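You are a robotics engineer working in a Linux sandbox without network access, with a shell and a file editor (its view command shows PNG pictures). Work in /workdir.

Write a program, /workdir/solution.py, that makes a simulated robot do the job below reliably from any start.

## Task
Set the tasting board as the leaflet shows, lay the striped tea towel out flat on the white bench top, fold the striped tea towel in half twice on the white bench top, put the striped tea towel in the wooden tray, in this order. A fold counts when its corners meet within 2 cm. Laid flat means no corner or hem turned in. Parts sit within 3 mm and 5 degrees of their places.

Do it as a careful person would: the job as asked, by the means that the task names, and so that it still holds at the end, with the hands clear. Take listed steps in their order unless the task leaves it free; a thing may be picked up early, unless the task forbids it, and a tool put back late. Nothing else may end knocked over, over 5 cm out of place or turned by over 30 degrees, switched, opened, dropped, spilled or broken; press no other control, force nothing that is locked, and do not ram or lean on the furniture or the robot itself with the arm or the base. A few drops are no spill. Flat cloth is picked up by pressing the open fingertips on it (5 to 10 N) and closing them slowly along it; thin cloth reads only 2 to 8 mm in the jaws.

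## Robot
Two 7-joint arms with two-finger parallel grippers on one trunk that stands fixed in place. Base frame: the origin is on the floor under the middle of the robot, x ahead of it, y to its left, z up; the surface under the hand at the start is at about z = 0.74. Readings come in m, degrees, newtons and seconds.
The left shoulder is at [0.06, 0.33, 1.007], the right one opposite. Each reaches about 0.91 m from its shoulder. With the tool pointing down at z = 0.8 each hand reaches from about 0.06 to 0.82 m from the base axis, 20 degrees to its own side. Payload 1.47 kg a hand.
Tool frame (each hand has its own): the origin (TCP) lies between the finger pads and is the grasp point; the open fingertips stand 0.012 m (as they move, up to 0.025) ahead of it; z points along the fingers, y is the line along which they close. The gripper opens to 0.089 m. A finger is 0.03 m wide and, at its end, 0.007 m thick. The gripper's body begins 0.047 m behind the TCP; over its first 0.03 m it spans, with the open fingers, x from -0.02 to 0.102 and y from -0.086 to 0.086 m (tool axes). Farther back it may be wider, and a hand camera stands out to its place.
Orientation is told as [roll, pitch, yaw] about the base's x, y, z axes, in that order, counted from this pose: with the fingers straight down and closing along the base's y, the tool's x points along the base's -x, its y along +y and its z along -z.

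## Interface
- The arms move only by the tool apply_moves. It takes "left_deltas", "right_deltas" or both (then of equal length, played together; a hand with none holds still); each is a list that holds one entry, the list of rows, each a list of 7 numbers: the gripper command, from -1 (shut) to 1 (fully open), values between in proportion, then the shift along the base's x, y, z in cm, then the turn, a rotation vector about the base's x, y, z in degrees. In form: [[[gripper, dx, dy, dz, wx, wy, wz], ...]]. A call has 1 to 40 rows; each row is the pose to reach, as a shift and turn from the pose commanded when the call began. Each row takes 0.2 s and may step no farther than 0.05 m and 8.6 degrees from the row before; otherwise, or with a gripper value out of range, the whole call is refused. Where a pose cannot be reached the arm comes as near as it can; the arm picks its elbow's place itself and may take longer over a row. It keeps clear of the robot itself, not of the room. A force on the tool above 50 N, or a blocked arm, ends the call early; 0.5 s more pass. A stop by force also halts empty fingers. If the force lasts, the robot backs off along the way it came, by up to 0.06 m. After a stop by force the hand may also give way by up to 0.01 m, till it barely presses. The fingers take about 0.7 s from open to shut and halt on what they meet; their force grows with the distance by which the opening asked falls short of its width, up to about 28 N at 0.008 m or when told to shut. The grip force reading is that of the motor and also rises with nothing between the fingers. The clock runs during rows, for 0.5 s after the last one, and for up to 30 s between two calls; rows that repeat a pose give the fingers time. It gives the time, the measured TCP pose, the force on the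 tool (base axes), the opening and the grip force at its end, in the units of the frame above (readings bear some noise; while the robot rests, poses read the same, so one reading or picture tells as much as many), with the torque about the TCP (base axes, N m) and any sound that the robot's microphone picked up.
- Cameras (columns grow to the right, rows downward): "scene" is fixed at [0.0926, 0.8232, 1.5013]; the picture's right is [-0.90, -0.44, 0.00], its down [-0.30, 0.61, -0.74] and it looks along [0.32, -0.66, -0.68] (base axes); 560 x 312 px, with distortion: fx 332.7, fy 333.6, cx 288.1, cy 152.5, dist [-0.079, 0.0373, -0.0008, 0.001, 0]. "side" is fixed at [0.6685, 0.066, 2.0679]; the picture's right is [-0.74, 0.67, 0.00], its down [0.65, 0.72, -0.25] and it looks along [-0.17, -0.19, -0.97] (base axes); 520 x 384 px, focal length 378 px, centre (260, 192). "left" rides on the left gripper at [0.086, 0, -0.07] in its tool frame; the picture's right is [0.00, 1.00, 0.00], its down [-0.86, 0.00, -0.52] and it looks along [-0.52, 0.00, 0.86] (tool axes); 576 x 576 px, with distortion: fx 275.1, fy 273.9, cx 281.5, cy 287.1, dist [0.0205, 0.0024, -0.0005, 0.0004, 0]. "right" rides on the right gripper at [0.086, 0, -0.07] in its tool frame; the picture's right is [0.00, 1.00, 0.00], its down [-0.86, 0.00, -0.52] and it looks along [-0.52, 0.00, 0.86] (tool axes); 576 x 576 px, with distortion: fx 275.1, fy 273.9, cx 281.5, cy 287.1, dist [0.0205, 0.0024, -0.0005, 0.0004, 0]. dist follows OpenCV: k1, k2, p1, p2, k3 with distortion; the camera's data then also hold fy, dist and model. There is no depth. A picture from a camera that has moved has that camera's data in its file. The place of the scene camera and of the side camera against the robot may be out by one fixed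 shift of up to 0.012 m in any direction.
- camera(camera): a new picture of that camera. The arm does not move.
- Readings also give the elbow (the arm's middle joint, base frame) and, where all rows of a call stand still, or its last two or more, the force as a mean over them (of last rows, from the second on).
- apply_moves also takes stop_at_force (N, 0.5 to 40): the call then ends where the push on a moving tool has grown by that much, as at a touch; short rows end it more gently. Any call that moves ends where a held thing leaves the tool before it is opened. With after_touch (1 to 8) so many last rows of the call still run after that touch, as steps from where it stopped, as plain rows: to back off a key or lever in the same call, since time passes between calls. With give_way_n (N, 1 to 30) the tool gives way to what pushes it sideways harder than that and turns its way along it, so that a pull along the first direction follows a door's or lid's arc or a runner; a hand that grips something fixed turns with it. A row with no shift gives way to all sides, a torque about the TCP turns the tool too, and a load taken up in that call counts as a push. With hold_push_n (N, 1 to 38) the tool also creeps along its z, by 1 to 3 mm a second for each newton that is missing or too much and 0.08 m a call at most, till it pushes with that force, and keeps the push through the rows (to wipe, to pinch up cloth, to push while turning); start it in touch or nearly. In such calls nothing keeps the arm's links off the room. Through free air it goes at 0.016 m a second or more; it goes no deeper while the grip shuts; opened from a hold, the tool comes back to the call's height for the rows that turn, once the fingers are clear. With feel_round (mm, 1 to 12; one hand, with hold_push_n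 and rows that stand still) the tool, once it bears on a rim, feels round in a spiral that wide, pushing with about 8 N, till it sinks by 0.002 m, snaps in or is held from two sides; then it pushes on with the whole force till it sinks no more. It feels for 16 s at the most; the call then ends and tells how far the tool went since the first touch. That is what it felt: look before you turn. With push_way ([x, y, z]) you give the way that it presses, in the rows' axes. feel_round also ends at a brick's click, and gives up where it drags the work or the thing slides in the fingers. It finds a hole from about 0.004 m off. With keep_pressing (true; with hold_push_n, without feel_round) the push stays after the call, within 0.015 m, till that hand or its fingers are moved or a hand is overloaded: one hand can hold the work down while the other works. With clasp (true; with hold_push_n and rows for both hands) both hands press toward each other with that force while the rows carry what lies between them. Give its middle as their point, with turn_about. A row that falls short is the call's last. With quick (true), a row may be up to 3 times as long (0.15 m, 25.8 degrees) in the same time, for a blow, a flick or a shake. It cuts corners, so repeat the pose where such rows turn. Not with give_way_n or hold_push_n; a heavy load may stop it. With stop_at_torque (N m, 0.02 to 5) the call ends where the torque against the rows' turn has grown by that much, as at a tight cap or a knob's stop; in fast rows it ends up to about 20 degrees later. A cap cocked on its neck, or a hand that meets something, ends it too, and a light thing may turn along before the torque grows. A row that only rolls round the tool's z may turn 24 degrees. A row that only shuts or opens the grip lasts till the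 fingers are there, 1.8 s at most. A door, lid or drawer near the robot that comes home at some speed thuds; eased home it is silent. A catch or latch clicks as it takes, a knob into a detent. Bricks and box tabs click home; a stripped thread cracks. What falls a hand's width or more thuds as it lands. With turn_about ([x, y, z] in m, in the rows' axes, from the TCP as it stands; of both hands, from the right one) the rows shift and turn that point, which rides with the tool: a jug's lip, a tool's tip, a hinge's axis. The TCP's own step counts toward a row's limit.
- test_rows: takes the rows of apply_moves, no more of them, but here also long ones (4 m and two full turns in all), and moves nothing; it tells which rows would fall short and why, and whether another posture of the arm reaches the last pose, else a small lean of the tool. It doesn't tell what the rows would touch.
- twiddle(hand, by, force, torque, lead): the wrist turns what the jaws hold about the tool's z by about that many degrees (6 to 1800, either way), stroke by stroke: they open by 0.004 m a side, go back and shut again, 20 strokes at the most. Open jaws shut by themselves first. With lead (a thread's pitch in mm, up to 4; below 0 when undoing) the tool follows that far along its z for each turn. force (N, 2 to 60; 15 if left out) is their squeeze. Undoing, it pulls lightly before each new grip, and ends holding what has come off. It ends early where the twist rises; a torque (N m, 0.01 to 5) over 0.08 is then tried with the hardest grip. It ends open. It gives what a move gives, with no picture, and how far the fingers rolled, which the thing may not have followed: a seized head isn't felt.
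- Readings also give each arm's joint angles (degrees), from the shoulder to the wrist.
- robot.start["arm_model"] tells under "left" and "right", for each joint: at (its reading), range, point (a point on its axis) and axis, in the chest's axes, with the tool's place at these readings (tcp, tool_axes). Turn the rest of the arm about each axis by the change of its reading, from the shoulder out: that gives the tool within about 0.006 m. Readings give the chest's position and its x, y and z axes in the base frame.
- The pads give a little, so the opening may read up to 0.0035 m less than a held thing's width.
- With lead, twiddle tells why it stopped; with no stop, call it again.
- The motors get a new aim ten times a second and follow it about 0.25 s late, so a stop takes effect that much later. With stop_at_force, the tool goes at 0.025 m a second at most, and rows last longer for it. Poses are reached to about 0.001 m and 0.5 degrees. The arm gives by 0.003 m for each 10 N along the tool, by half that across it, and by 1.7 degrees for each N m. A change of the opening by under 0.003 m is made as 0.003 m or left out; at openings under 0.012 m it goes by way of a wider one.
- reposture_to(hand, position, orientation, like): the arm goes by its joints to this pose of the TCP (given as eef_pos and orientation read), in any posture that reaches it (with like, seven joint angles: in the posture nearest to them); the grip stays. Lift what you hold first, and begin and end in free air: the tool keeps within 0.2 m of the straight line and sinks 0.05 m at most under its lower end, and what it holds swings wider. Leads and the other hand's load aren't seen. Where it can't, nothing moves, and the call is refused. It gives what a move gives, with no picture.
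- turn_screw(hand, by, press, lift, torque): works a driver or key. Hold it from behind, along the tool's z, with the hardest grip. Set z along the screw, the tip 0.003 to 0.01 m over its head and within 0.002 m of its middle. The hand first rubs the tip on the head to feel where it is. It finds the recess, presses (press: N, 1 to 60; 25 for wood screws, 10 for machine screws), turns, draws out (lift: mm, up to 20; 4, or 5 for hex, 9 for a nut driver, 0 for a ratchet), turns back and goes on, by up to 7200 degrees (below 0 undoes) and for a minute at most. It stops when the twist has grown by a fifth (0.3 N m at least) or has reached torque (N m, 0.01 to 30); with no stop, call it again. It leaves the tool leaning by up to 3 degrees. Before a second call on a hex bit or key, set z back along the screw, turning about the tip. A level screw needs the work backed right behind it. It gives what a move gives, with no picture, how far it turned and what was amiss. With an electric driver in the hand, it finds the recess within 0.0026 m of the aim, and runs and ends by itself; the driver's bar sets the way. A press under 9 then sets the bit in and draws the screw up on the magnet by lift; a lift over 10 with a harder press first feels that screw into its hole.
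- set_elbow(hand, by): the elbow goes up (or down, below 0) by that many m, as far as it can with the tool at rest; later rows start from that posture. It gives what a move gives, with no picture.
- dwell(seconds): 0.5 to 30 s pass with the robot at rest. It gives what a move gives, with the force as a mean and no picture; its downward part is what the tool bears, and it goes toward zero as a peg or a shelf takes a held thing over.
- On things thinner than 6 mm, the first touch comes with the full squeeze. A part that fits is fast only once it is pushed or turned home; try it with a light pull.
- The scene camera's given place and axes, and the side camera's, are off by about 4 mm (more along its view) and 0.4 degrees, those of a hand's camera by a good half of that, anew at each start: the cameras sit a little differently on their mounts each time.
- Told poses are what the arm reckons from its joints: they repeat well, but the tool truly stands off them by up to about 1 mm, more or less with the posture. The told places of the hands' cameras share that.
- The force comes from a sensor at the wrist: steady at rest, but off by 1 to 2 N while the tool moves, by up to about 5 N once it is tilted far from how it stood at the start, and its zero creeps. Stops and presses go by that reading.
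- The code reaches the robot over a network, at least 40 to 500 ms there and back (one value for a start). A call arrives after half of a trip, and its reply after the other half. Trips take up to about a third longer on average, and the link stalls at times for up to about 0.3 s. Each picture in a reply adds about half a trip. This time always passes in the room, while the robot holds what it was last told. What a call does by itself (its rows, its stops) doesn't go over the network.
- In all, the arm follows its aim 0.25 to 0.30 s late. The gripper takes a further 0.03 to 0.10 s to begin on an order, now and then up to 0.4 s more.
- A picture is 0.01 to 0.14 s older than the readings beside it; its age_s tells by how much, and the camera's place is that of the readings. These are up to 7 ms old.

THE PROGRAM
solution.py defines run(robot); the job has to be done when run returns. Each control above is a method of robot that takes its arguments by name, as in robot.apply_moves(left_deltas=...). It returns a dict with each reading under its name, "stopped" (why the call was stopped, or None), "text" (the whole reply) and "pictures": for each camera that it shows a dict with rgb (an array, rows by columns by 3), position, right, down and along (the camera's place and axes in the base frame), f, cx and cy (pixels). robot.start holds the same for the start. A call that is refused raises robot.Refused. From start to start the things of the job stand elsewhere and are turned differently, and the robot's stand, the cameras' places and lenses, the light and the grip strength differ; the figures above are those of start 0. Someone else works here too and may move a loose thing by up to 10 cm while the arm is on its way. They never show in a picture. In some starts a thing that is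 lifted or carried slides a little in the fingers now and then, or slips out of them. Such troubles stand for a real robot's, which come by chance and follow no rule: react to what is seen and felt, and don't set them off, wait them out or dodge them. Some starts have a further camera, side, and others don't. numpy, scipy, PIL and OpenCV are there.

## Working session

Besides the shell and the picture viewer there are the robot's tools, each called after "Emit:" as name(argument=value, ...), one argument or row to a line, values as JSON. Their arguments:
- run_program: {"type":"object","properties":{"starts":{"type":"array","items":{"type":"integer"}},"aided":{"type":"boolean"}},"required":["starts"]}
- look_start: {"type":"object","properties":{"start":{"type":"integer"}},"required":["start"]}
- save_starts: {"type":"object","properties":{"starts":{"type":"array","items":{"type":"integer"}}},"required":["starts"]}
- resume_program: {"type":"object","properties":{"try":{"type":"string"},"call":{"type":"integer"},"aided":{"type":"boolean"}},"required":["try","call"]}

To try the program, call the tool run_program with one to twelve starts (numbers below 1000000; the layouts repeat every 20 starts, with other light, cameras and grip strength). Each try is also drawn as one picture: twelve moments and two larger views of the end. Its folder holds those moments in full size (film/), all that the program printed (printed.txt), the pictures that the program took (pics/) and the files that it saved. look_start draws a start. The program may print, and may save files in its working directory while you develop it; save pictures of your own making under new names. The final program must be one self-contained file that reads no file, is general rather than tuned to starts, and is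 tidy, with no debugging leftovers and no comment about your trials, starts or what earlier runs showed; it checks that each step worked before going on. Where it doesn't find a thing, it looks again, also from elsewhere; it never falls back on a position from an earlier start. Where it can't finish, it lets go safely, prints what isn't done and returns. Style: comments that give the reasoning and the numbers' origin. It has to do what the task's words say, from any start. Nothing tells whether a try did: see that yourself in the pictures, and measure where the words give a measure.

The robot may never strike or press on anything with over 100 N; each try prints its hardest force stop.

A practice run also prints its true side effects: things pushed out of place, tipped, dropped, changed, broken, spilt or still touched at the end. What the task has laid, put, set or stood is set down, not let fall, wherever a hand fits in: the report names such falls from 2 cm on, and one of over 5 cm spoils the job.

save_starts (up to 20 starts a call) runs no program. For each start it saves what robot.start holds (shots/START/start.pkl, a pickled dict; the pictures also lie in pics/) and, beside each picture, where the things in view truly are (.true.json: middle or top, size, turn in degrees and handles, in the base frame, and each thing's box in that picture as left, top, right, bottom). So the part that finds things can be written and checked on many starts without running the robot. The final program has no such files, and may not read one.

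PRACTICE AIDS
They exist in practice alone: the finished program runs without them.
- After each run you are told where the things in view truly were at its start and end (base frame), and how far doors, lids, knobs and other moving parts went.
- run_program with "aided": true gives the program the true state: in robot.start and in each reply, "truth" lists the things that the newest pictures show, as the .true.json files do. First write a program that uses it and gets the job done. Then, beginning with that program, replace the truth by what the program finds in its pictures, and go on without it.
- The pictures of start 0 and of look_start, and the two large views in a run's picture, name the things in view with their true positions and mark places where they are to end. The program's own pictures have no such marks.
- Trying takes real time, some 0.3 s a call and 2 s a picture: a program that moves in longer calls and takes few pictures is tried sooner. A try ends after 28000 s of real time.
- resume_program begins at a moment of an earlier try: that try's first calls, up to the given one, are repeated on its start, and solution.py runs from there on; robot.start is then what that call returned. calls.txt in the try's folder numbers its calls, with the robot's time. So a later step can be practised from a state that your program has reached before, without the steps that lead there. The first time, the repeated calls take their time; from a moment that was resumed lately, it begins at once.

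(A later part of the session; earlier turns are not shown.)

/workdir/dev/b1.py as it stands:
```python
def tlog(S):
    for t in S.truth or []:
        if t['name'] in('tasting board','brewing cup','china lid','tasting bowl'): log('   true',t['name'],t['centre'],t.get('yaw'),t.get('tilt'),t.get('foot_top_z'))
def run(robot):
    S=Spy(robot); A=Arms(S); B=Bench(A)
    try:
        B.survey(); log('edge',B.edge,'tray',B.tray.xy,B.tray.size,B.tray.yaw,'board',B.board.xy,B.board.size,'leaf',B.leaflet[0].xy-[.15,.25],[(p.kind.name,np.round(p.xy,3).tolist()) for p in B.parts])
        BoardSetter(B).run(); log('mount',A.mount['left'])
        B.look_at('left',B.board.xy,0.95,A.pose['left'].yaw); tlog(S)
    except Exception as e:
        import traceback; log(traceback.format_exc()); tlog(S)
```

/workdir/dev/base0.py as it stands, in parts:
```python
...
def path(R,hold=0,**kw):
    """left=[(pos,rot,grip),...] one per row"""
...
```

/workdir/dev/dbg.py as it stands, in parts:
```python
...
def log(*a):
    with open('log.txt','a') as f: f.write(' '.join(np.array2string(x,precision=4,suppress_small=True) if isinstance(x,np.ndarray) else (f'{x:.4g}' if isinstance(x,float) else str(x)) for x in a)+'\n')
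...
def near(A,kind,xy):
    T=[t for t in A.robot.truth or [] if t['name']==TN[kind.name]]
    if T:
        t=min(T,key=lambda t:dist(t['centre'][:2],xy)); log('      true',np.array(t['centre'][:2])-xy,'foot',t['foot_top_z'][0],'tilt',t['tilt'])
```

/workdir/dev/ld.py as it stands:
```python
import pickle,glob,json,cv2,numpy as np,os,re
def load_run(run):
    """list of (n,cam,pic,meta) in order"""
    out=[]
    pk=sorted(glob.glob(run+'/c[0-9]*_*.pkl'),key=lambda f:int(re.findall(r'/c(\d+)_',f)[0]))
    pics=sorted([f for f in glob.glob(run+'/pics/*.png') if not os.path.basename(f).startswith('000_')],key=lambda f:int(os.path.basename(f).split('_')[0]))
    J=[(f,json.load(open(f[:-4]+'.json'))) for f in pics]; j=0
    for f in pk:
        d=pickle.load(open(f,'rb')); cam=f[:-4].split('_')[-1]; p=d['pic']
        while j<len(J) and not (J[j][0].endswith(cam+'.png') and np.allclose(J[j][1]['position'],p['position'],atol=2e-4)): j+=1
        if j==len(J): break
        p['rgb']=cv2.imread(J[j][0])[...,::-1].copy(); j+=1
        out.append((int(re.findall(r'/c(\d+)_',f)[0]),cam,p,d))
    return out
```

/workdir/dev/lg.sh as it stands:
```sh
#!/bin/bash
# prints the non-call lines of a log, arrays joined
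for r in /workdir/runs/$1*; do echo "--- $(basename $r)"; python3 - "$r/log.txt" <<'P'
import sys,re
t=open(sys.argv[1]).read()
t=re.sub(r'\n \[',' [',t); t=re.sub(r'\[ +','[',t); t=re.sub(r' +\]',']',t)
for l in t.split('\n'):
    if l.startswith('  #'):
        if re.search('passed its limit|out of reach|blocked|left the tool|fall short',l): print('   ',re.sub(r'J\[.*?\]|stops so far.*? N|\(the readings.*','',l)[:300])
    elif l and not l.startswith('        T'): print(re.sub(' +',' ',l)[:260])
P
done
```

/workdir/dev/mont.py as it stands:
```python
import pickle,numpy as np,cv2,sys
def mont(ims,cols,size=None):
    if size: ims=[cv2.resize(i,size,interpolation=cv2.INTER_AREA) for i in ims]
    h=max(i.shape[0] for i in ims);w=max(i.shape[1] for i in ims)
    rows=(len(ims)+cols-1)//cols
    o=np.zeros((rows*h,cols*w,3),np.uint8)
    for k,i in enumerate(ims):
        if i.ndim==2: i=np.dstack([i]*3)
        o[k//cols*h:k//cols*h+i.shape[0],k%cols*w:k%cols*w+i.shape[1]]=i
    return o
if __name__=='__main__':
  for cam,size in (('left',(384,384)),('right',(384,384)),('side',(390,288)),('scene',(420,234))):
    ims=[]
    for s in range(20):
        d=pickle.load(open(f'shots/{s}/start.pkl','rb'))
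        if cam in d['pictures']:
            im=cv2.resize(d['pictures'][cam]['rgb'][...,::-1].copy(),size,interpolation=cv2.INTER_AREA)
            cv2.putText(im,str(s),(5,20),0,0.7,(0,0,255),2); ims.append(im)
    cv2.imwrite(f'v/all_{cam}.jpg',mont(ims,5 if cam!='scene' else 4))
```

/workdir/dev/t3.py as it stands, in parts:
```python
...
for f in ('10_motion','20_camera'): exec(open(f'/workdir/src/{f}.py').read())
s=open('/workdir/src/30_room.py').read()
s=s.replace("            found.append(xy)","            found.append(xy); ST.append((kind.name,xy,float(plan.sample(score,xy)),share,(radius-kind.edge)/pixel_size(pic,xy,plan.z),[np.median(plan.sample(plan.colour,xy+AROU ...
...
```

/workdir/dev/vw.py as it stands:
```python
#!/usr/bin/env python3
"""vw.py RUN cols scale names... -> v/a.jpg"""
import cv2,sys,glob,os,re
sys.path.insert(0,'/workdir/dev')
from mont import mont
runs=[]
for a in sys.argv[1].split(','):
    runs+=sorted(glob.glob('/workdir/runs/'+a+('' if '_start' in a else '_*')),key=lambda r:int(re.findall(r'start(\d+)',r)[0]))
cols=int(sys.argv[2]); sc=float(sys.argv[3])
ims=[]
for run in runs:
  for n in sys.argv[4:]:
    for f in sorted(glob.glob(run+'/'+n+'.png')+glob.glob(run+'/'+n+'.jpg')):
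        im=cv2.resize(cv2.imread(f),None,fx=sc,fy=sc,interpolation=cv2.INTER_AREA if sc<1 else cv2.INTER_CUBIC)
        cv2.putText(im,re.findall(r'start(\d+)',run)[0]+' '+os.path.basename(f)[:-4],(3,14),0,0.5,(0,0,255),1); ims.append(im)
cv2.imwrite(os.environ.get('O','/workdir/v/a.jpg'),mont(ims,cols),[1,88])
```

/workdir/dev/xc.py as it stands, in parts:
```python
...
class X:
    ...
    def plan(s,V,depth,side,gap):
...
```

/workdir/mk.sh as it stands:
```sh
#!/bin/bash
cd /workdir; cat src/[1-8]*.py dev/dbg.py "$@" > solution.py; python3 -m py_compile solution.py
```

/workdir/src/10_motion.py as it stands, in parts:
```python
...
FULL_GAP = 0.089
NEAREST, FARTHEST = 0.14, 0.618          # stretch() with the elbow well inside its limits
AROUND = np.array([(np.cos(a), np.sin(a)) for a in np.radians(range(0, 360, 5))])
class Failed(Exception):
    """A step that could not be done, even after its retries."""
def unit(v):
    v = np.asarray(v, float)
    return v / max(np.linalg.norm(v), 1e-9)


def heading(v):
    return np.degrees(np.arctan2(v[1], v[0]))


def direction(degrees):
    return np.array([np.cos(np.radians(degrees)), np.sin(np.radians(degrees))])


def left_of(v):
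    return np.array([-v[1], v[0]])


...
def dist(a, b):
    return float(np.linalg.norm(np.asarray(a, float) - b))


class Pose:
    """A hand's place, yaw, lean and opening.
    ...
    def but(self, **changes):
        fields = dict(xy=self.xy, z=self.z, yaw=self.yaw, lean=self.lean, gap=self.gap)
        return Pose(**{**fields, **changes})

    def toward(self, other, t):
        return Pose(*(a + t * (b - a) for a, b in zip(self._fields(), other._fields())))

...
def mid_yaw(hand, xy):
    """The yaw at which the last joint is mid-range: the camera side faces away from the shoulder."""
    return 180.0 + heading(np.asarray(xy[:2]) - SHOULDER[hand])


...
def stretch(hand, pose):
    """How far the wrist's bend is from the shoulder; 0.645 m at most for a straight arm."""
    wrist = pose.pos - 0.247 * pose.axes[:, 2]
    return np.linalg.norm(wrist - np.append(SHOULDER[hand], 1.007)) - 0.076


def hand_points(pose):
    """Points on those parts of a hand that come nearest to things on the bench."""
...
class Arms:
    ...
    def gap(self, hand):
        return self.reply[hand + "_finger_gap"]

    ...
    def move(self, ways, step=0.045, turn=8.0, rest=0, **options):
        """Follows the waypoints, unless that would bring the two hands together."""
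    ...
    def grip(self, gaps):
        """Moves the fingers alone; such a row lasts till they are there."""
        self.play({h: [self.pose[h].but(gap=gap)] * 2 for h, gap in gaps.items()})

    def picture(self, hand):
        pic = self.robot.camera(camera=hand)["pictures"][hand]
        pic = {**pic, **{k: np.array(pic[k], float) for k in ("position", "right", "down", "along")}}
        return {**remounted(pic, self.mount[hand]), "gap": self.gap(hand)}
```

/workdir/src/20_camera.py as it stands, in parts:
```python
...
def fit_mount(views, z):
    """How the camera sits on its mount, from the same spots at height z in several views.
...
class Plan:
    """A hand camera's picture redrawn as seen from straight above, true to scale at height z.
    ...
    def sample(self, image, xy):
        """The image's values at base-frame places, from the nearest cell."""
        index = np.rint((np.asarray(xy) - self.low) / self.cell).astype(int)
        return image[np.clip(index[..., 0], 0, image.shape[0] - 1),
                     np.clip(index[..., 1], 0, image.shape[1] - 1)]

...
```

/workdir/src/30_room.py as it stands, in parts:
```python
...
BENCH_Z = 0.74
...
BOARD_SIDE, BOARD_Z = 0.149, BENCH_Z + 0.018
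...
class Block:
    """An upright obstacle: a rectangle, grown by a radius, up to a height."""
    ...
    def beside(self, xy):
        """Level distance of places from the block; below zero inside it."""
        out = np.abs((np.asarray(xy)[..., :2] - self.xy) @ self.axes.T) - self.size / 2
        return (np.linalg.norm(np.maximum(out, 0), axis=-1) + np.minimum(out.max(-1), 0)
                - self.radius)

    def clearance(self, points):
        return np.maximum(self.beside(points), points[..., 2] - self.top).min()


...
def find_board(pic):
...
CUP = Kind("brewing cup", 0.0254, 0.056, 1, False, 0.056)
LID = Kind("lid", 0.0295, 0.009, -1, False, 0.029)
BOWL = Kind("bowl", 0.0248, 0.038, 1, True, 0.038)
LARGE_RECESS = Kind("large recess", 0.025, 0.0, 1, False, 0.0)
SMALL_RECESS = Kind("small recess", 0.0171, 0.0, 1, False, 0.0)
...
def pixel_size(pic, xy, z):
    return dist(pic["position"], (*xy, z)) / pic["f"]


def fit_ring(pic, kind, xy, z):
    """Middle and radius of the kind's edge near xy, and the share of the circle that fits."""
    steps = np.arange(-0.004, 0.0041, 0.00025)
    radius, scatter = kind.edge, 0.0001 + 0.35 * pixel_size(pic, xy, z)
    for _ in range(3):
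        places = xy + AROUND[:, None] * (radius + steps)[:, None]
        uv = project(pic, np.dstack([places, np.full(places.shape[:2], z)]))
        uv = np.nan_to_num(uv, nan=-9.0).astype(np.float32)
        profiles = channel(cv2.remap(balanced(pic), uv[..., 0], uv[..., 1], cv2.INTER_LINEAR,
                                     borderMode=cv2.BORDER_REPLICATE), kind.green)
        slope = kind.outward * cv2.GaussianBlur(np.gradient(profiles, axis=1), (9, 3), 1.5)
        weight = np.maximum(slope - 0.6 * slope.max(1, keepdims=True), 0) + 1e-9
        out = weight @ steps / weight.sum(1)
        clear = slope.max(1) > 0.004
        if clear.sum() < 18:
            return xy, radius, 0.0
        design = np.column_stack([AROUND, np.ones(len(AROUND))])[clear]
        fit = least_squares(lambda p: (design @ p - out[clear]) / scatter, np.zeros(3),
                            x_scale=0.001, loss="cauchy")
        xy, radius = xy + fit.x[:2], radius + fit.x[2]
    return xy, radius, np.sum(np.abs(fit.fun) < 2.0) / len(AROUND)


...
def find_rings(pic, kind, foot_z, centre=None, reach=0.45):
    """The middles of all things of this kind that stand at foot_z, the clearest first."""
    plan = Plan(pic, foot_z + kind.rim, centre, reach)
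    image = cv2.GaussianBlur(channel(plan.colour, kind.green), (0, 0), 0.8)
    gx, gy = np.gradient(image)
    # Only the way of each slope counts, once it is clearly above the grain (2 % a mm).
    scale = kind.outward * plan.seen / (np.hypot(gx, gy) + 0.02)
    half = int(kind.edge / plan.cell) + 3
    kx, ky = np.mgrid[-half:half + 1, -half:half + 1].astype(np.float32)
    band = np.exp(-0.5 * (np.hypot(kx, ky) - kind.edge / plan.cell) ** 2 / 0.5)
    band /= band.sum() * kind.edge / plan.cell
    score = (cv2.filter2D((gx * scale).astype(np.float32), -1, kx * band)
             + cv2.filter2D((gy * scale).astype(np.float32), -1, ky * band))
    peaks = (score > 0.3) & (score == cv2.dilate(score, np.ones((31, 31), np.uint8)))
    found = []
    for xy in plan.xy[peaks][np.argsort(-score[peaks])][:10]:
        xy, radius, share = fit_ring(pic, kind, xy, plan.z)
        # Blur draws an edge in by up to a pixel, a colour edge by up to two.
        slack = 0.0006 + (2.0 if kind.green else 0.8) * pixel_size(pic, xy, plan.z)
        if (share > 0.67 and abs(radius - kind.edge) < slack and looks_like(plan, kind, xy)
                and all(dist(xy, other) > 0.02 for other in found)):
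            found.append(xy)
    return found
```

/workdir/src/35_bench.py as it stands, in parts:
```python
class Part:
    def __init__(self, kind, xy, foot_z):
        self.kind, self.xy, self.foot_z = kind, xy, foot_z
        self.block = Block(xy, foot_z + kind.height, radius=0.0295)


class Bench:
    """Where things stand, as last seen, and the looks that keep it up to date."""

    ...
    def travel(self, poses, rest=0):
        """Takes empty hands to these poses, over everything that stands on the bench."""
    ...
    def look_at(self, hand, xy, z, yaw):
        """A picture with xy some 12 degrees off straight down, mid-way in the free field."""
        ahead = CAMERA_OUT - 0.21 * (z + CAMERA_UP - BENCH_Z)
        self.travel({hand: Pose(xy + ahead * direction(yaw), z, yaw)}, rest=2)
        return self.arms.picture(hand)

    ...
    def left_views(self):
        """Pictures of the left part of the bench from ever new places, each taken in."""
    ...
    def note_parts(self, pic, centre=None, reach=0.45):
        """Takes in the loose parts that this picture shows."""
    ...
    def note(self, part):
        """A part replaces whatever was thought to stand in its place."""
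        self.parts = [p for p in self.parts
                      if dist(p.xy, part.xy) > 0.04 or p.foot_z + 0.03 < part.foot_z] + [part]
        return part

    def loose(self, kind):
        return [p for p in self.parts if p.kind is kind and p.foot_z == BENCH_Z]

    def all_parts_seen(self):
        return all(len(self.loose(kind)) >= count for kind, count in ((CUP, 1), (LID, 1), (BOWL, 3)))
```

```bash
cd /workdir && dev/lg.sh 019 | sed 's/np.float64//g; s/array//g' | cut -c1-170 | grep -v "^edge" | awk 'BEGIN{ORS=""} {if ($0 ~ /^ true \[/) print " |"$0; else print "\n"$0}' | grep -v "^ true t\|^ true b\|^ true c" | cut -c1-230
```

```text
--- 019_start0
gripped brewing cup 0.0567 [0.5146 0.369 0.798] 275.1 (([-5.86948438e-04, -4.89378681e-05, -3.26469148e-05]), (0.75)) | true [-0.0006 0.001] foot 0.74 tilt 0
seat large recess [0.4523 0.0876] [0.4525 0.0889] in hand [-0.0005 -0. -0.0001] 0.8194 [0.4568 0.0428 0.844] | true [0.0002 0.0002] foot 0.786 tilt 0
touch -0.0001 [0.1 0. 0.2]
PUT brewing cup [0.4525 0.0889] [0.0003 -0.] | true [0. 0.0001] foot 0.751 tilt 0
gripped lid 0.0168 [0.4959 0.2532 0.783] 275 (([-0.00111355, -0.00036111, -0.00106288]), (0.6527777777777778)) | true [-0.0009 0.0008] foot 0.74 tilt 0
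seat brewing cup [0.4528 0.0888] [0.4526 0.0891] in hand [-0.0007 0.0001 -0.0008] 0.4167 [0.4575 0.0437 0.88] | true [-0.0005 0.0003] foot 0.837 tilt 0
touch -0.002 [0.1 -0.1 0.4]
PUT lid [0.4526 0.0891] [-0.001 0.0006] | true [0. 0.0006] foot 0.8 tilt 0
gripped bowl 0.0556 [0.3412 0.0109 0.784] 266.4 (([-0.00022391, 0.00090398, 0.00084284]), (0.5694444444444444)) | true [-0.0002 0.0001] foot 0.74 tilt 0
seat small recess [0.5475 0.0564] [0.5478 0.0571] in hand [-0.0008 0.0011 0.0002] 0.6806 [0.5575 0.0207 0.83] | true [-0.0005 0.0003] foot 0.785 tilt 0
touch 0.001 [0.2 -0.1 0.5]
PUT bowl [0.5478 0.0571] [-0.0002 -0.0008] | true [-0.0001 0.0002] foot 0.752 tilt 0
gripped bowl 0.0553 [0.3433 0.2291 0.784] 280.5 (([0.00012104, 0.00023829, 0.00051588]), (0.7083333333333334)) | true [-0.0003 -0.0001] foot 0.74 tilt 0
seat small recess [0.4829 0.0249] [0.4829 0.0256] in hand [-0.0001 0.0007 -0.0001] 0.6667 [0.4698 -0.0097 0.83] | true [0.0002 0.0007] foot 0.785 tilt 0
touch 0.0018 [0.4 0.2 0.2]
PUT bowl [0.4829 0.0256] [-0.0005 -0.0006] | true [0.0001 -0.0002] foot 0.752 tilt 0
gripped bowl 0.0556 [0.2465 0.1901 0.784] 248.3 (([0.00026016, 0.00150086, 0.00099664]), (0.6666666666666666)) | true [-0.0005 0.0009] foot 0.74 tilt 0
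seat small recess [0.5169 0.119] [0.5171 0.1204] in hand [-0.0013 -0.002 0.0003] 0.875 [0.5279 0.1545 0.83] | true [-0.0009 -0.0015] foot 0.786 tilt 0
touch 0.001 [0.8 0.8 0.5]
PUT bowl [0.5171 0.1204] [-0.0001 0.0005] | true [-0.0007 -0.0008] foot 0.752 tilt 0
mount [-0.0002 -0.0014 -0.0006 -0.0014 0.0012 0.0005]
--- 019_start1
gripped brewing cup 0.056 [0.3346 0.1315 0.798] 279.6 (([0.00012501, -0.00097839, -0.00171968]), (0.6944444444444444)) | true [0.0004 0.0005] foot 0.74 tilt 0
seat large recess [0.5026 0.1804] [0.5045 0.1817] in hand [-0.0005 -0.0004 -0.0024] 0.75 [0.5114 0.1363 0.844] | true [0.0006 0.0007] foot 0.785 tilt 0
touch 0.0008 [-0.1 0.1 0.4]
PUT brewing cup [0.5045 0.1817] [-0.0002 0.0006] | true [0.0005 -0.0002] foot 0.751 tilt 0
gripped lid 0.0168 [0.2335 0.358 0.783] 309.3 (([0.00043108, -0.00068444, -0.00207593]), (0.6666666666666666)) | true [0.0005 0.] foot 0.74 tilt 0
seat brewing cup [0.5043 0.1824] [0.5042 0.1812] in hand [0. -0.0009 -0.0026] 0.6806 [0.5247 0.1418 0.88] | true [0.0003 0.0002] foot 0.836 tilt 0
touch -0.0015 [-0.1 1. 0.4]
PUT lid [0.5042 0.1812] [0.0001 0.0008] | true [0.0003 0.0009] foot 0.8 tilt 0
gripped bowl 0.0543 [0.3376 0.2685 0.784] 302.5 (([0.00012447, -0.00116027, -0.00142811]), (0.8333333333333334)) | true [0.0004 -0.0005] foot 0.74 tilt 0
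seat small recess [0.5517 0.1299] [0.5547 0.1302] in hand [-0.0005 -0.0007 -0.0015] 0.8056 [0.5661 0.0957 0.83] | true [-0.0001 -0.0007] foot 0.785 tilt 0
touch 0.0016 [0. 0.2 0.1]
PUT bowl [0.5547 0.1302] [-0.0005 -0.0007] | true [0.0001 -0.0005] foot 0.752 tilt 0
gripped bowl 0.0549 [0.4376 0.3422 0.784] 301.8 (([-0.0003372 , -0.00136493, -0.00173386]), (0.8055555555555556)) | true [-0.0006 -0.0002] foot 0.74 tilt 0
seat small recess [0.5025 0.0825] [0.5042 0.0819] in hand [-0.0004 0.0012 -0.0005] 0.7222 [0.4934 0.0465 0.83] | true [-0.0004 -0.0005] foot 0.785 tilt 0
touch 0.0007 [0.3 -0.4 -0.2]
PUT bowl [0.5042 0.0819] [-0.0004 -0.0006] | true [0.0004 0.0005] foot 0.752 tilt 0
gripped bowl 0.0549 [0.344 0.3679 0.784] 262.5 (([1.82932121e-04, 9.27725851e-05, -9.53468901e-04]), (0.7222222222222222)) | true [0.001 0.0001] foot 0.74 tilt 0
seat small recess [0.4536 0.133] [0.4541 0.1333] in hand [-0.0005 -0. -0.0011] 0.6389 [0.451 0.0959 0.846] | true [0. 0.0001] foot 0.802 tilt 0
touch 0.0009 [0.5 -0.1 0.1]
PUT bowl [0.4541 0.1333] [0.0005 -0.0001] | true [0.0003 -0.0005] foot 0.752 tilt 0
mount [0.0013 0.0002 -0.0023 -0.0015 0.0029 0.0007]
--- 019_start12
gripped brewing cup 0.0568 [0.2138 0.1727 0.798] 240.4 (([-0.00087935, -0.00136181, -0.00226616]), (0.7777777777777778)) | true [-0.0008 -0.0007] foot 0.74 tilt 0
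seat large recess [0.5056 0.2572] [0.5085 0.2605] in hand [0.0006 0.0009 0.0012] 0.625 [0.4819 0.219 0.844] | true [-0.0009 -0.001] foot 0.785 tilt 0
touch 0.0007 [0.3 0.2 0.4]
PUT brewing cup [0.5085 0.2605] [0.0001 -0.0007] | true [0.0001 -0.0011] foot 0.751 tilt 0
gripped lid 0.0167 [0.3231 0.1214 0.783] 231.6 (([-1.60754178e-05, -6.27034755e-05, -1.90913076e-03]), (0.5138888888888888)) | true [-0.0001 -0.0004] foot 0.74 tilt 0
seat brewing cup [0.5086 0.2598] [0.5082 0.2595] in hand [0.0001 0.0008 0.0001] 0.4722 [0.4801 0.2245 0.88] | true [-0.0001 -0.0005] foot 0.837 tilt 0
touch -0.0021 [0. 0.1 0.5]
PUT lid [0.5082 0.2595] [0.001 0.0005] | true [-0.0004 -0.0006] foot 0.8 tilt 0
gripped bowl 0.0553 [0.5651 0.3659 0.784] 228.9 (([-0.00042534, -0.00055463, -0.00136366]), (0.625)) | true [-0.0001 -0.0009] foot 0.74 tilt 0
seat small recess [0.4414 0.1822] [0.4439 0.1844] in hand [-0.0002 -0.0006 -0.0024] 0.6944 [0.4157 0.1554 0.83] | true [-0.0007 -0.0004] foot 0.785 tilt 0
touch 0.0011 [0. 0.4 -0.1]
PUT bowl [0.4439 0.1844] [0.0004 -0.0006] | true [0.0001 0.] foot 0.752 tilt 0
gripped bowl 0.0553 [0.3704 0.0204 0.784] 225.3 (([-4.86065573e-05, -2.67727617e-04, -7.80725733e-04]), (0.75)) | true [-0.0004 -0.0014] foot 0.74 tilt 0
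seat small recess [0.4367 0.2528] [0.4396 0.2557] in hand [-0.0013 0.0013 -0.0017] 0.8056 [0.409 0.2774 0.83] | true [-0.001 0.0006] foot 0.786 tilt 0
touch 0.0009 [0.1 0.1 0.2]
PUT bowl [0.4396 0.2557] [-0.0004 0.0002] | true [-0.0006 0.001] foot 0.752 tilt 0
gripped bowl 0.0553 [0.2714 0.3471 0.784] 140.4 (([0.00065603, -0.00012086, -0.00095336]), (0.7361111111111112)) | true [-0.0004 0.0009] foot 0.74 tilt 0
seat small recess [0.5101 0.1866] [0.5137 0.1887] in hand [-0.0003 -0. -0.0023] 0.7778 [0.4827 0.1616 0.846] | true [-0.0007 0.0004] foot 0.801 tilt 0
touch 0.0011 [-0.2 0. 0.3]
PUT bowl [0.5137 0.1887] [-0.0006 -0.0001] | true [-0.0003 0.0001] foot 0.752 tilt 0
mount [-0.0009 -0.003 -0.0026 -0.0026 0.0102 0.0011]
--- 019_start2
gripped brewing cup 0.0564 [0.6006 0.3897 0.798] 321.6 (([0.00026694, -0.00050994, -0.0004289]), (0.6805555555555556)) | true [-0.0006 0.0003] foot 0.74 tilt 0
seat large recess [0.5048 0.1688] [0.5051 0.171] in hand [0.0001 0. -0.0004] 0.75 [0.5238 0.128 0.844] | true [-0.0008 0.001] foot 0.786 tilt 0
touch -0.0001 [0. -0.1 0.2]
PUT brewing cup [0.5051 0.171] [-0.0002 -0.0001] | true [-0.0006 0.0011] foot 0.751 tilt 0
gripped lid 0.0168 [0.4712 0.4427 0.783] 300.7 (([6.29366137e-04, 4.22538080e-04, -2.90881697e-06]), (0.5833333333333334)) | true [-0.0002 0.0003] foot 0.74 tilt 0
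seat brewing cup [0.5049 0.1709] [0.5049 0.1708] in hand [0.0007 -0.0004 0.0004] 0.5833 [0.5243 0.1298 0.88] | true [-0.0003 0.0002] foot 0.837 tilt 0
touch -0.0018 [0.1 -0.1 0.3]
PUT lid [0.5049 0.1708] [0.0007 0.0014] | true [-0.0005 0.0007] foot 0.8 tilt 0
gripped bowl 0.0552 [0.2878 0.2145 0.784] 289.3 (([1.56662719e-04, 1.97651397e-04, 1.02314610e-05]), (0.7638888888888888)) | true [-0.0008 0.0005] foot 0.74 tilt 0
seat small recess [0.5696 0.1936] [0.57 0.1963] in hand [-0.0001 -0.0002 -0.0002] 0.9306 [0.5958 0.2198 0.83] | true [-0.0008 0.0002] foot 0.785 tilt 1
touch 0.0013 [0.5 0. 0.]
PUT bowl [0.57 0.1963] [0.001 0.001] | true [-0.001 0.0006] foot 0.752 tilt 0
gripped bowl 0.0549 [0.31 0.1035 0.784] 48.54 (([-0.00013058, -0.00136375, 0.00041597]), (0.8888888888888888)) | true [-0.001 -0.0005] foot 0.74 tilt 0
seat small recess [0.544 0.2601] [0.5444 0.2639] in hand [-0.0003 -0.0021 -0.0001] 0.9861 [0.5493 0.2969 0.83] | true [-0.0013 -0.0009] foot 0.785 tilt 0
touch 0.0016 [0. 0.1 0.2]
PUT bowl [0.5444 0.2639] [0.0008 0.0002] | true [-0.0002 0.0003] foot 0.752 tilt 0
gripped bowl 0.0543 [0.3149 0.353 0.784] 80.74 (([0.00047677, -0.00119224, 0.00060785]), (0.9305555555555556)) | true [-0.0009 -0.] foot 0.74 tilt 0
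seat small recess [0.4793 0.2353] [0.4791 0.2381] in hand [0.0005 -0.0016 0.0004] 0.9444 [0.4922 0.2701 0.846] | true [-0.0002 -0.0001] foot 0.801 tilt 0
touch 0.0011 [-0.2 0. 0.2]
PUT bowl [0.4791 0.2381] [0.0009 0.0009] | true [-0.0001 -0.0005] foot 0.752 tilt 0
mount [0.0003 -0.0022 -0.0022 0.0001 0.0036 0.0012]
--- 019_start3
gripped brewing cup 0.0563 [0.5633 0.2547 0.798] 276.4 (([-0.00037842, 0.00012242, -0.00023801]), (0.8611111111111112)) | true [-0.0003 0.0003] foot 0.74 tilt 0
seat large recess [0.6161 0.08] [0.6178 0.0772] in hand [-0.0003 0.0003 -0.0005] 0.6806 [0.6206 0.0352 0.844] | true [0.0004 0.0008] foot 0.786 tilt 0
touch 0 [0.1 -0.3 0.1]
PUT brewing cup [0.6178 0.0772] [-0.0001 0.0004] | true [-0.0003 -0.0002] foot 0.751 tilt 0
gripped lid 0.0168 [0.4145 0.2517 0.783] 272.5 (([-0.00085056, 0.00032062, -0.00022548]), (0.625)) | true [-0.0005 0.0003] foot 0.74 tilt 0
seat brewing cup [0.6177 0.0776] [0.6171 0.0771] in hand [-0.0006 0.0009 0.0003] 0.5556 [0.6221 0.0324 0.88] | true [-0.0001 0.0006] foot 0.837 tilt 0
touch -0.0019 [-0.2 -0.1 0.2]
PUT lid [0.6171 0.0771] [-0.0002 0.0012] | true [-0.0004 -0.0003] foot 0.8 tilt 0
gripped bowl 0.0548 [0.4323 0.1569 0.784] 274.9 (([-0.00111891, 0.00064201, 0.00047916]), (0.6805555555555556)) | true [-0.0013 0.0001] foot 0.74 tilt 0
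seat small recess [0.6169 0.1488] [0.6186 0.1472] in hand [-0.0012 -0.0008 0.0009] 0.8194 [0.5959 0.1794 0.83] | true [-0.0009 -0.0004] foot 0.786 tilt 0
touch 0.0008 [-0.3 -0.2 -0.1]
PUT bowl [0.6186 0.1472] [-0.0009 0.0009] | true [0.0008 -0.0002] foot 0.752 tilt 0
gripped bowl 0.0551 [0.382 -0.0153 0.784] 118.2 (([-0.00011372, -0.00107948, 0.00097012]), (0.8472222222222222)) | true [0. -0.0007] foot 0.74 tilt 0
seat small recess [0.5459 0.1496] [0.5468 0.1484] in hand [-0.0004 -0.0002 -0.0003] 0.8333 [0.5157 0.1711 0.83] | true [-0.0007 -0.0001] foot 0.785 tilt 0
touch 0.0011 [-0.8 0. 0.7]
PUT bowl [0.5468 0.1484] [-0.0008 -0.0003] | true [0.0004 0.] foot 0.752 tilt 0
gripped bowl 0.0539 [0.2494 0.0047 0.784] 150.5 (([0.00047949, -0.00074523, 0.00085333]), (0.7777777777777778)) | true [0.0006 -0.0007] foot 0.74 tilt 0
seat small recess [0.5451 0.0806] [0.5456 0.0782] in hand [-0.0003 -0.0004 0.0002] 0.7222 [0.5212 0.1089 0.846] | true [-0.0002 0.0001] foot 0.802 tilt 0
touch 0.0012 [-0.7 0.1 0.1]
PUT bowl [0.5456 0.0782] [-0.0001 0.0003] | true [0.0004 -0.0003] foot 0.752 tilt 0
mount [0.0004 0.0024 -0.0008 -0.0012 0.0032 0.001]
--- 019_start5
gripped brewing cup 0.0559 [0.4921 0.2209 0.798] 90.75 (([0.00014731, -0.00119192, 0.0019135]), (0.5694444444444444)) | true [-0.0001 -0.0009] foot 0.74 tilt 0
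seat large recess [0.6665 0.2121] [0.6652 0.2081] in hand [-0.0001 -0.0023 0.0021] 0.5 [0.6634 0.257 0.844] | true [-0.0004 -0.002] foot 0.786 tilt 0
touch 0.0001 [0.3 0.5 0.5]
PUT brewing cup [0.6652 0.2081] [0.0002 0.0003] | true [-0.0003 -0.0014] foot 0.751 tilt 0
gripped lid 0.0166 [0.4202 0.3178 0.783] 88.08 (([0.00010119, -0.00104833, 0.0015566]), (0.5972222222222222)) | true [-0.0002 -0.0008] foot 0.74 tilt 0
seat brewing cup [0.6654 0.2084] in hand [-0.0004 -0.002 0.002] 0.5833 [0.6684 0.2536 0.88] | true [-0.0004 -0.0016] foot 0.837 tilt 0
Traceback (most recent call last):
 File "solution.py", line 991, in run
 BoardSetter(B).run(); log('mount',A.mount['left'])
 ~~~~~~~~~~~~~~~~~~^^
 File "solution.py", line 686, in run
 self.set_part(step)
 ~~~~~~~~~~~~~^^^^^^
 File "solution.py", line 725, in set_part
 part, seat = self.put(step, part)
 ~~~~~~~~^^^^^^^^^^^^
 File "solution.py", line 861, in put
 raise Failed("no seat")
<run_path>.Failed: no seat
```

```bash
cd /workdir && ls runs/019_start5/pics | tail -4 && python3 dev/vw.py 019_start5 3 0.75 "pics/$(ls runs/019_start5/pics | grep png | tail -1 | sed 's/.png//')" "pics/$(ls runs/019_start5/pics | grep png | tail -4 | head -1 | sed 's/.png//')" "pics/$(ls runs/019_start5/pics | grep png | tail -5 | head -1 | sed 's/.png//')"
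```

```text
065_left.json
065_left.png
067_left.json
067_left.png
```

View /workdir/v/a.jpg

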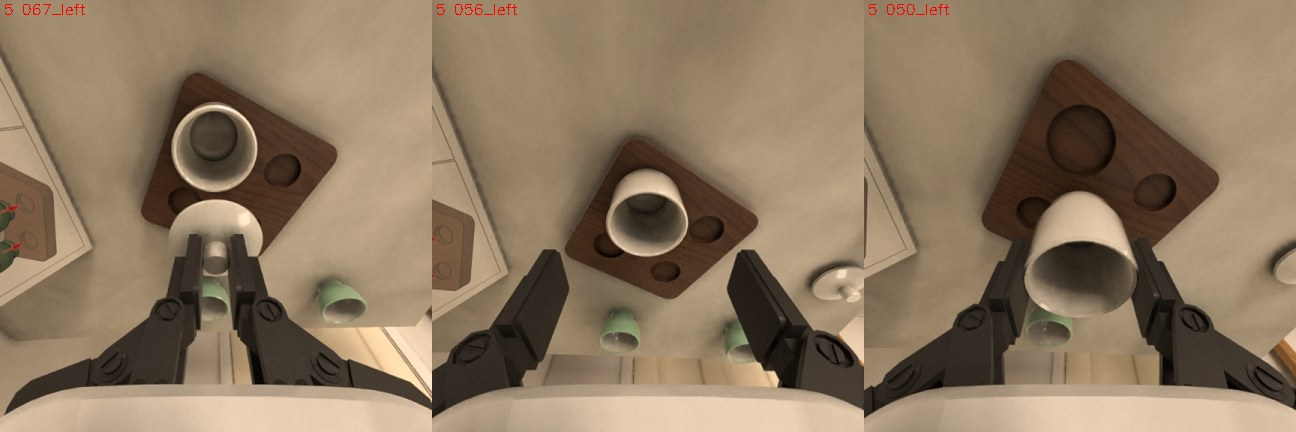

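```bash
cd /workdir && cat > dev/t4.py <<'P'
import sys; sys.path.insert(0,'dev')
from ld import *
for f in ('10_motion','20_camera','30_room'): exec(open(f'/workdir/src/{f}.py').read())
import glob
for run in sorted(glob.glob('runs/019_*')):
  R=load_run(run)
  for n,cam,p,d in R:
    g=d['r']['left_finger_gap']
    if cam=='left' and 0.01<g<0.02 and d['r']['left_eef_pos'][2]>0.85:
        p={**p,**{k:np.array(p[k],float) for k in ("position","right","down","along")},'gap':0.089}
        c=[t for t in d['truth'] if t['name']=='brewing cup'][0]['centre'][:2]
        xy,r,sh=fit_ring(p,CUP,np.array(c),0.807); plan=Plan(p,0.807,xy,0.04)
        print(run,n,xy-c,r,sh,[np.round(np.median(plan.sample(plan.colour,xy+AROUND*(CUP.edge+d)),0).mean(),2) for d in (-0.008,-0.004,-0.002,0.0015)],len(find_rings(p,CUP,0.751,xy,0.04)),pixel_size(p,xy,0.807))
P
python3 dev/t4.py
```

```text
Traceback (most recent call last):
  File "/workdir/dev/t4.py", line 8, in <module>
    g=d['r']['left_finger_gap']
      ~~~~~~^^^^^^^^^^^^^^^^^^^
KeyError: 'left_finger_gap'
```

```bash
cd /workdir && sed -i "s/g=d\['r'\]\['left_finger_gap'\]/c=[t for t in d['truth'] if t['name']=='china lid']/; s/if cam=='left' and 0.01<g<0.02 and d\['r'\]\['left_eef_pos'\]\[2\]>0.85:/if cam=='left' and c and c[0]['centre'][2]>0.83:/" dev/t4.py && python3 dev/t4.py
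```

```text
runs/019_start0 37 [-0.00024938 -0.00119323] 0.025253515108039387 0.9722222222222222 [np.float32(0.44), np.float32(0.56), np.float32(0.61), np.float32(0.99)] 1 0.0005415384778102313
runs/019_start1 37 [-0.00234966 -0.00147927] 0.02538633756530549 0.7361111111111112 [np.float32(0.46), np.float32(0.59), np.float32(0.72), np.float32(1.14)] 0 0.0006009488994037148
runs/019_start12 39 [-0.00343294 -0.00263907] 0.02552844954379161 0.7916666666666666 [np.float32(0.36), np.float32(0.48), np.float32(0.53), np.float32(1.15)] 1 0.0005439231177287968
runs/019_start2 37 [ 0.00128881 -0.00409186] 0.025052551648779425 0.7361111111111112 [np.float32(0.45), np.float32(0.61), np.float32(0.67), np.float32(1.08)] 1 0.0005425419520679604
runs/019_start3 37 [-0.00211155  0.00228238] 0.02514517802422388 0.875 [np.float32(0.46), np.float32(0.59), np.float32(0.68), np.float32(1.15)] 1 0.0005409104561799034
runs/019_start5 54 [-0.00221469 -0.00246994] 0.02573425985475202 0.5138888888888888 [np.float32(0.42), np.float32(0.53), np.float32(0.63), np.float32(1.09)] 0 0.0005381794671707634
```

```bash
cd /workdir && python3 - <<'P'
s=open('src/30_room.py').read()
s=s.replace("radius, scatter = kind.edge, 0.0001 + 0.35 * pixel_size(pic, xy, z)","radius, scatter = kind.edge, max(0.0004, 0.0001 + 0.35 * pixel_size(pic, xy, z))")
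s=s.replace('''    found = []
    for xy in plan.xy[peaks]''','''    # Chance marks make up two thirds of a circle at most; less will do where one is expected.
    found, enough = [], 0.67 if reach > 0.06 else 0.5
    for xy in plan.xy[peaks]''')
s=s.replace("(share > 0.67 and","(share > enough and")
open('src/30_room.py','w').write(s)
P
cat > src/40_board.py <<'P'


# ---------------------------------------------------------------------------- the tasting board

# The leaflet: the cup into the large recess, the lid onto it, a bowl into each small recess.
# width: where the fingers take the part; grip_z: the TCP's height over its foot, which puts
# the pads on the cup's wall, the lid's knob and the bowl's rim; seat: the circle that takes
# it, whose own foot is at seat_z; foot_z: where the part's foot comes to rest, as felt.
Step = namedtuple("Step", "kind width grip_z seat seat_z foot_z")
SET_CUP = Step(CUP, 0.057, 0.058, LARGE_RECESS, BOARD_Z, BOARD_Z - 0.007)
SET_LID = Step(LID, 0.016, 0.043, CUP, SET_CUP.foot_z, SET_CUP.foot_z + 0.049)
SET_BOWL = Step(BOWL, 0.056, 0.044, SMALL_RECESS, BOARD_Z, BOARD_Z - 0.006)
# Of the 3 mm allowed. A part that rides on its seat's edge is 6 mm too high as well, and the
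# slanting view makes that another 3 mm or more.
IN_PLACE = 0.0022


class BoardSetter:
    """Sets the parts on the board with the left hand, on whose side they stand."""

    def __init__(self, bench):
        self.bench, self.arms = bench, bench.arms
        self.seats = {}       # the free ones, by their kind
        self.placed = []
        self.taken_at = None  # the pose at which the last part left the bench

    def run(self):
        self.calibrate()
        for step in (SET_CUP, SET_LID, SET_BOWL, SET_BOWL, SET_BOWL):
            self.set_part(step)

    @property
    def hand(self):
        return self.arms.pose["left"]

    def go(self, *poses, **options):
        return self.arms.move({"left": list(poses)}, **options)

    def look_at_board(self, turn, z):
        old = self.bench.board
        pic = self.bench.look_at("left", old.xy, z, mid_yaw("left", old.xy) + turn)
        self.bench.board = find_board(pic) or old
        return pic

    def on_board(self, pic, kind, foot_z):
        board = self.bench.board
        return [xy for xy in find_rings(pic, kind, foot_z, board.xy, 0.2) if board.beside(xy) < 0.01]

    def calibrate(self):
        """Sees the four recesses from four sides and two heights, to learn the camera's mount."""
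        views = []
        for turn, z in 2 * ((-120, 1.0), (-40, 0.89), (40, 1.0), (120, 0.89), (80, 0.95), (0, 0.92)):
            pic = self.look_at_board(turn, z)
            large = self.on_board(pic, LARGE_RECESS, BOARD_Z)[:1]
            small = self.on_board(pic, SMALL_RECESS, BOARD_Z)[:3]
            if len(large + small) == 4:
                middle = np.mean(large + small, 0)
                small.sort(key=lambda xy: (heading(xy - middle) - heading(large[0] - middle)) % 360)
                spots = np.array(large + small)
                if views and np.abs(spots - views[-1][1]).max() > 0.018:   # the board was moved
                    views = []
                views.append((pic, spots))
                self.seats = {LARGE_RECESS: large, SMALL_RECESS: small}
            if len(views) == 4:
                self.arms.mount["left"] = fit_mount(views, BOARD_Z)
                return
        raise Failed("the board's recesses were not found")

    def set_part(self, step):
        for _ in range(12):
            part = self.choose(step)
            if not self.take(step, part):
                continue
            if part.foot_z > BENCH_Z:
                self.put_back(step)   # it stood askew; the flat bench rights it
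            elif self.put(step):
                return
            self.review(step)
        raise Failed(f"the {step.kind.name} is not in its place")

    def review(self, step):
        """After a mishap: looks where the board, its parts and its free seats are now."""
        for turn in (0, 70, -70, 130, -130):
            before = self.bench.board.xy
            pic = self.look_at_board(turn, 0.98)
            if dist(before, self.bench.board.xy) > 0.015:
                for part in self.placed:
                    guess = part.xy + self.bench.board.xy - before
                    part.xy = min(self.on_board(pic, part.kind, part.foot_z) or [guess],
                                  key=lambda xy: dist(xy, guess))
            self.bench.parts = [p for p in self.bench.parts if p.foot_z == BENCH_Z] + self.placed
            self.bench.note_parts(pic)
            strays = [xy for xy in self.on_board(pic, step.kind, step.foot_z + 0.003)
                      if all(p.kind is not step.kind or dist(p.xy, xy) > 0.02 for p in self.placed)]
            for xy in strays:
                self.bench.note(Part(step.kind, xy, step.foot_z + 0.003))
            self.seats[step.seat] = self.on_board(pic, step.seat, step.seat_z)
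            if strays or self.seats[step.seat]:
                return

    def choose(self, step):
        """The part of this kind nearest to the board, which clears the way for the rest."""
        views = self.bench.left_views()
        while True:
            parts = [p for p in self.bench.parts if p.kind is step.kind and p not in self.placed]
            if parts:
                return min(parts, key=lambda p: dist(p.xy, self.bench.board.xy))
            if next(views, None) is None:
                raise Failed(f"no {step.kind.name} was found")

    def grasp_pose(self, step, part):
        """The grasp with most room round the hand; it leans only about the line of closing."""
        best = (-np.inf, None)
        for yaw in mid_yaw("left", part.xy) + np.arange(-135.0, 136.0, 15.0):
            for pitch in (0, 8, -8, 16, -16, 24, -24):
                pose = Pose(part.xy, part.foot_z + step.grip_z, yaw, pitch * direction(yaw),
                            step.width + 0.018)
                if all(NEAREST < stretch("left", pose.but(z=pose.z + up)) < FARTHEST for up in (0, 0.06)):
                    room = min(self.bench.clearance(hand_points(pose), part), 0.02)
                    score = room - 0.0006 * abs(pitch) - 0.00001 * abs(yaw - self.hand.yaw)
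                    if room > -0.004 and score > best[0]:
                        best = (score, pose)
        if best[1] is None:
            raise Failed(f"the hand cannot get at the {step.kind.name}")
        return best[1]

    def see_again(self, part):
        """Corrects the part's place from a new picture, or forgets the part if it isn't there."""
        pic = self.arms.picture("left")
        self.bench.parts = [p for p in self.bench.parts if p is not part]
        found = find_rings(pic, part.kind, part.foot_z, part.xy, 0.05)
        self.bench.note_parts(pic, part.xy, 0.17)
        if found:
            part.xy = found[0]
            self.bench.note(part)
        return bool(found)

    def take(self, step, part):
        """Grips the part, looking once more from just above it. True if it is in the hand."""
        for _ in range(3):
            grasp = self.grasp_pose(step, part)
            above = grasp.but(z=grasp.z + 0.05, gap=FULL_GAP)
            self.bench.travel({"left": above}, rest=2)
            if not self.see_again(part):
                return False
            if dist(part.xy, grasp.xy) < 0.012:
                break
        grasp = grasp.but(xy=part.xy)
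        self.go(grasp.but(z=grasp.z + 0.04), rest=1)
        if self.go(grasp, step=0.008, stop_at_force=4):
            self.arms.grip({"left": 0.0})
            if abs(self.arms.gap("left") - step.width) < 0.005:
                self.bench.parts.remove(part)
                self.taken_at = grasp if part.foot_z == BENCH_Z else self.taken_at
                log('gripped',part.kind.name,self.arms.gap('left')); near(self.arms,part.kind,self.hand.xy)
                return True
            self.arms.grip({"left": grasp.gap})
        self.go(above.but(gap=grasp.gap))
        log('MISSED',part.kind.name)
        return False

    def load(self, step, pose):
        """Points on the hand and on the part in it."""
        rim = [(*(pose.xy + 0.03 * way), pose.z - step.grip_z + up)
               for way in AROUND[::6] for up in (0.0, step.kind.rim)]
        return np.vstack([hand_points(pose.but(gap=step.width)), rim])

    def lowest(self, step, pose):
        """The pose, raised till hand and part clear everything by 12 mm."""
        for z in np.arange(pose.z, 1.0, 0.008):
            if self.bench.clearance(self.load(step, pose.but(z=z))) > 0.012:
                break
        return pose.but(z=z)

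    def carry(self, step, goal):
        """Carries the part low, round things rather than over them, so that a slip is no fall."""
        start = self.hand
        floor = BENCH_Z + step.grip_z + 0.012
        pitch = start.lean @ direction(start.yaw)
        count = int(max(dist(start.xy, goal.xy) / 0.02, abs(start.yaw - goal.yaw) / 7.0)) + 2
        routes = []
        for bow in (0.0, 0.05, -0.05, 0.1, -0.1):
            route = []
            for t in np.linspace(0.0, 1.0, count):
                pose = start.toward(goal, t)
                aside = bow * np.sin(np.pi * t) * left_of(unit(goal.xy - start.xy))
                route.append(self.lowest(step, Pose(pose.xy + aside, floor, pose.yaw,
                                                    pitch * direction(pose.yaw), 0.0)))
            if bow == 0.0 or all(p.xy[0] > self.bench.edge + 0.04
                                 and NEAREST < stretch("left", p) < FARTHEST for p in route):
                routes.append((np.mean([p.z for p in route]) + 0.05 * abs(bow), route))
        route = min(routes, key=lambda r: r[0])[1]
        heights = np.array([p.z for p in route[:-1]] + [goal.z])
        route = [p.but(z=heights[max(i - 1, 0):i + 2].max()) for i, p in enumerate(route)]
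        self.go(*route, goal, step=0.025, rest=2)
        if abs(self.arms.gap("left") - step.width) < 0.008:
            return True
        log('LOST',self.arms.gap('left'))
        self.arms.grip({"left": step.width + 0.014})
        return False

    def set_down(self, step, pose):
        """Lowers the part till it bears, lets go and draws back to where the camera sees it."""
        self.go(pose.but(z=self.hand.z), step=0.02, rest=1)
        if self.go(pose.but(z=pose.z + 0.009), step=0.005, stop_at_force=3):
            self.go(pose.but(z=pose.z - 0.005), step=0.0015, stop_at_force=3)
        log('touch',self.hand.z-pose.z)
        self.arms.grip({"left": step.width + 0.014})
        self.go(self.hand.but(z=pose.z + 0.045), self.hand.but(z=pose.z + 0.055, gap=FULL_GAP),
                step=0.02, rest=2)

    def put_back(self, step):
        """Stands the held part where it was taken from the bench."""
        pitch = self.hand.lean @ direction(self.hand.yaw)
        pose = self.taken_at.but(lean=pitch * direction(self.taken_at.yaw), gap=0.0)
        if self.carry(step, self.lowest(step, pose.but(z=pose.z + 0.02))):
            self.set_down(step, pose)
            self.see_again(Part(step.kind, pose.xy, BENCH_Z))

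    def seat_poses(self, step, seat):
        """Poses to set the part down from and to see the seat from, past the part."""
        pitch = self.hand.lean @ direction(self.hand.yaw)
        z = step.foot_z + step.grip_z
        best = (-np.inf, None, None)
        for yaw in mid_yaw("left", seat) + np.arange(-135.0, 136.0, 7.5):
            down = Pose(seat, z, yaw, pitch * direction(yaw), 0.0)
            view = self.lowest(step, down.but(xy=seat + (step.seat.edge + 0.02) * direction(yaw),
                                              z=z + 0.03))
            if NEAREST < stretch("left", down) and stretch("left", view) < FARTHEST:
                points = hand_points(down.but(gap=step.width + 0.014))
                room = min(self.bench.clearance(points[points[:, 2] > BOARD_Z + 0.005]), 0.012)
                score = room - 0.08 * (view.z - z) - 0.00001 * abs(yaw - self.hand.yaw)
                best = max(best, (score, down, view), key=lambda b: b[0])
        if best[1] is None:
            raise Failed("the board is out of reach")
        return best[1:]

    def has_slid(self, step, pic):
        """Whether the part's ring has left its place in the hand; 2.5 mm are the view's error."""
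        z = self.hand.z - step.grip_z + step.kind.rim
        xy, radius, share = fit_ring(pic, step.kind, self.hand.xy, z)
        # A ring that has sunk looks smaller, and lies farther along the same line of sight.
        true = pic["position"] + (np.append(xy, z) - pic["position"]) * step.kind.edge / radius
        log('in hand',true-self.hand.pos+[0,0,self.hand.z-z],share); near(self.arms,step.kind,self.hand.xy)
        return share < 0.3 or dist(true[:2], self.hand.xy) > 0.004

    def put(self, step):
        """Sets the held part on a seat, the farthest first. True if it is seen to sit there."""
        seats = self.seats[step.seat]
        if not seats:
            return self.put_back(step)
        seat = max(seats, key=lambda s: dist(s, self.hand.xy))
        down, view = self.seat_poses(step, seat)
        if not self.carry(step, view):
            return False
        pic = self.arms.picture("left")
        found = find_rings({**pic, "gap": FULL_GAP}, step.seat, step.seat_z, seat, 0.04)
        if not found or dist(found[0], seat) > 0.012 or self.has_slid(step, pic):
            log('PUT BACK',found)
            return self.put_back(step)
        self.set_down(step, down.but(xy=found[0]))
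        part = Part(step.kind, found[0], step.foot_z)
        ok=self.see_again(part); log('PUT',step.kind.name,ok,part.xy-found[0]); near(self.arms,step.kind,self.hand.xy)
        if not ok or dist(part.xy, found[0]) > IN_PLACE:
            return False
        self.placed.append(part)
        self.seats[step.seat] = [s for s in seats if s is not seat]
        self.seats[step.kind] = [part.xy]
        return True
P
python3 - <<'P'
s=open('/workdir/src/35_bench.py').read()
s=s.replace('''        self.kind, self.xy, self.foot_z = kind, xy, foot_z
        self.block = Block(xy, foot_z + kind.height, radius=0.0295)
''','''        self.kind, self.xy, self.foot_z = kind, xy, foot_z

    @property
    def block(self):
        return Block(self.xy, self.foot_z + self.kind.height, radius=0.0295)
''')
s=s.replace('''    def loose(self, kind):
        return [p for p in self.parts if p.kind is kind and p.foot_z == BENCH_Z]

    def all_parts_seen(self):
        return all(len(self.loose(kind)) >= count for kind, count in ((CUP, 1), (LID, 1), (BOWL, 3)))
''','''    def all_parts_seen(self):
        kinds = [p.kind for p in self.parts]
        return CUP in kinds and LID in kinds and kinds.count(BOWL) >= 3
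''')
s=s.replace('''        return part

''','''
''')
open('/workdir/src/35_bench.py','w').write(s)
P
tail -22 src/35_bench.py; ./mk.sh dev/b1.py
```

```text
                return
            pic = self.look_at("right", tray.xy if tray else np.array([0.45, y]), 1.08,
                               self.arms.pose["right"].yaw)
        raise Failed("the tray was not found")

    def note_parts(self, pic, centre=None, reach=0.45):
        """Takes in the loose parts that this picture shows."""
        for kind in (BOWL, CUP, LID):
            for xy in find_rings(pic, kind, BENCH_Z, centre, reach):
                # The leaflet has prints of all parts: whatever is seen through it is not there.
                sight = np.linspace(pic["position"], (*xy, BENCH_Z + kind.rim), 30)
                if self.board.beside(xy) > 0.01 and all(b.clearance(sight) > 0 for b in self.leaflet):
                    self.note(Part(kind, xy, BENCH_Z))

    def note(self, part):
        """A part replaces whatever was thought to stand in its place."""
        self.parts = [p for p in self.parts
                      if dist(p.xy, part.xy) > 0.04 or p.foot_z + 0.03 < part.foot_z] + [part]

    def all_parts_seen(self):
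        kinds = [p.kind for p in self.parts]
        return CUP in kinds and LID in kinds and kinds.count(BOWL) >= 3
```

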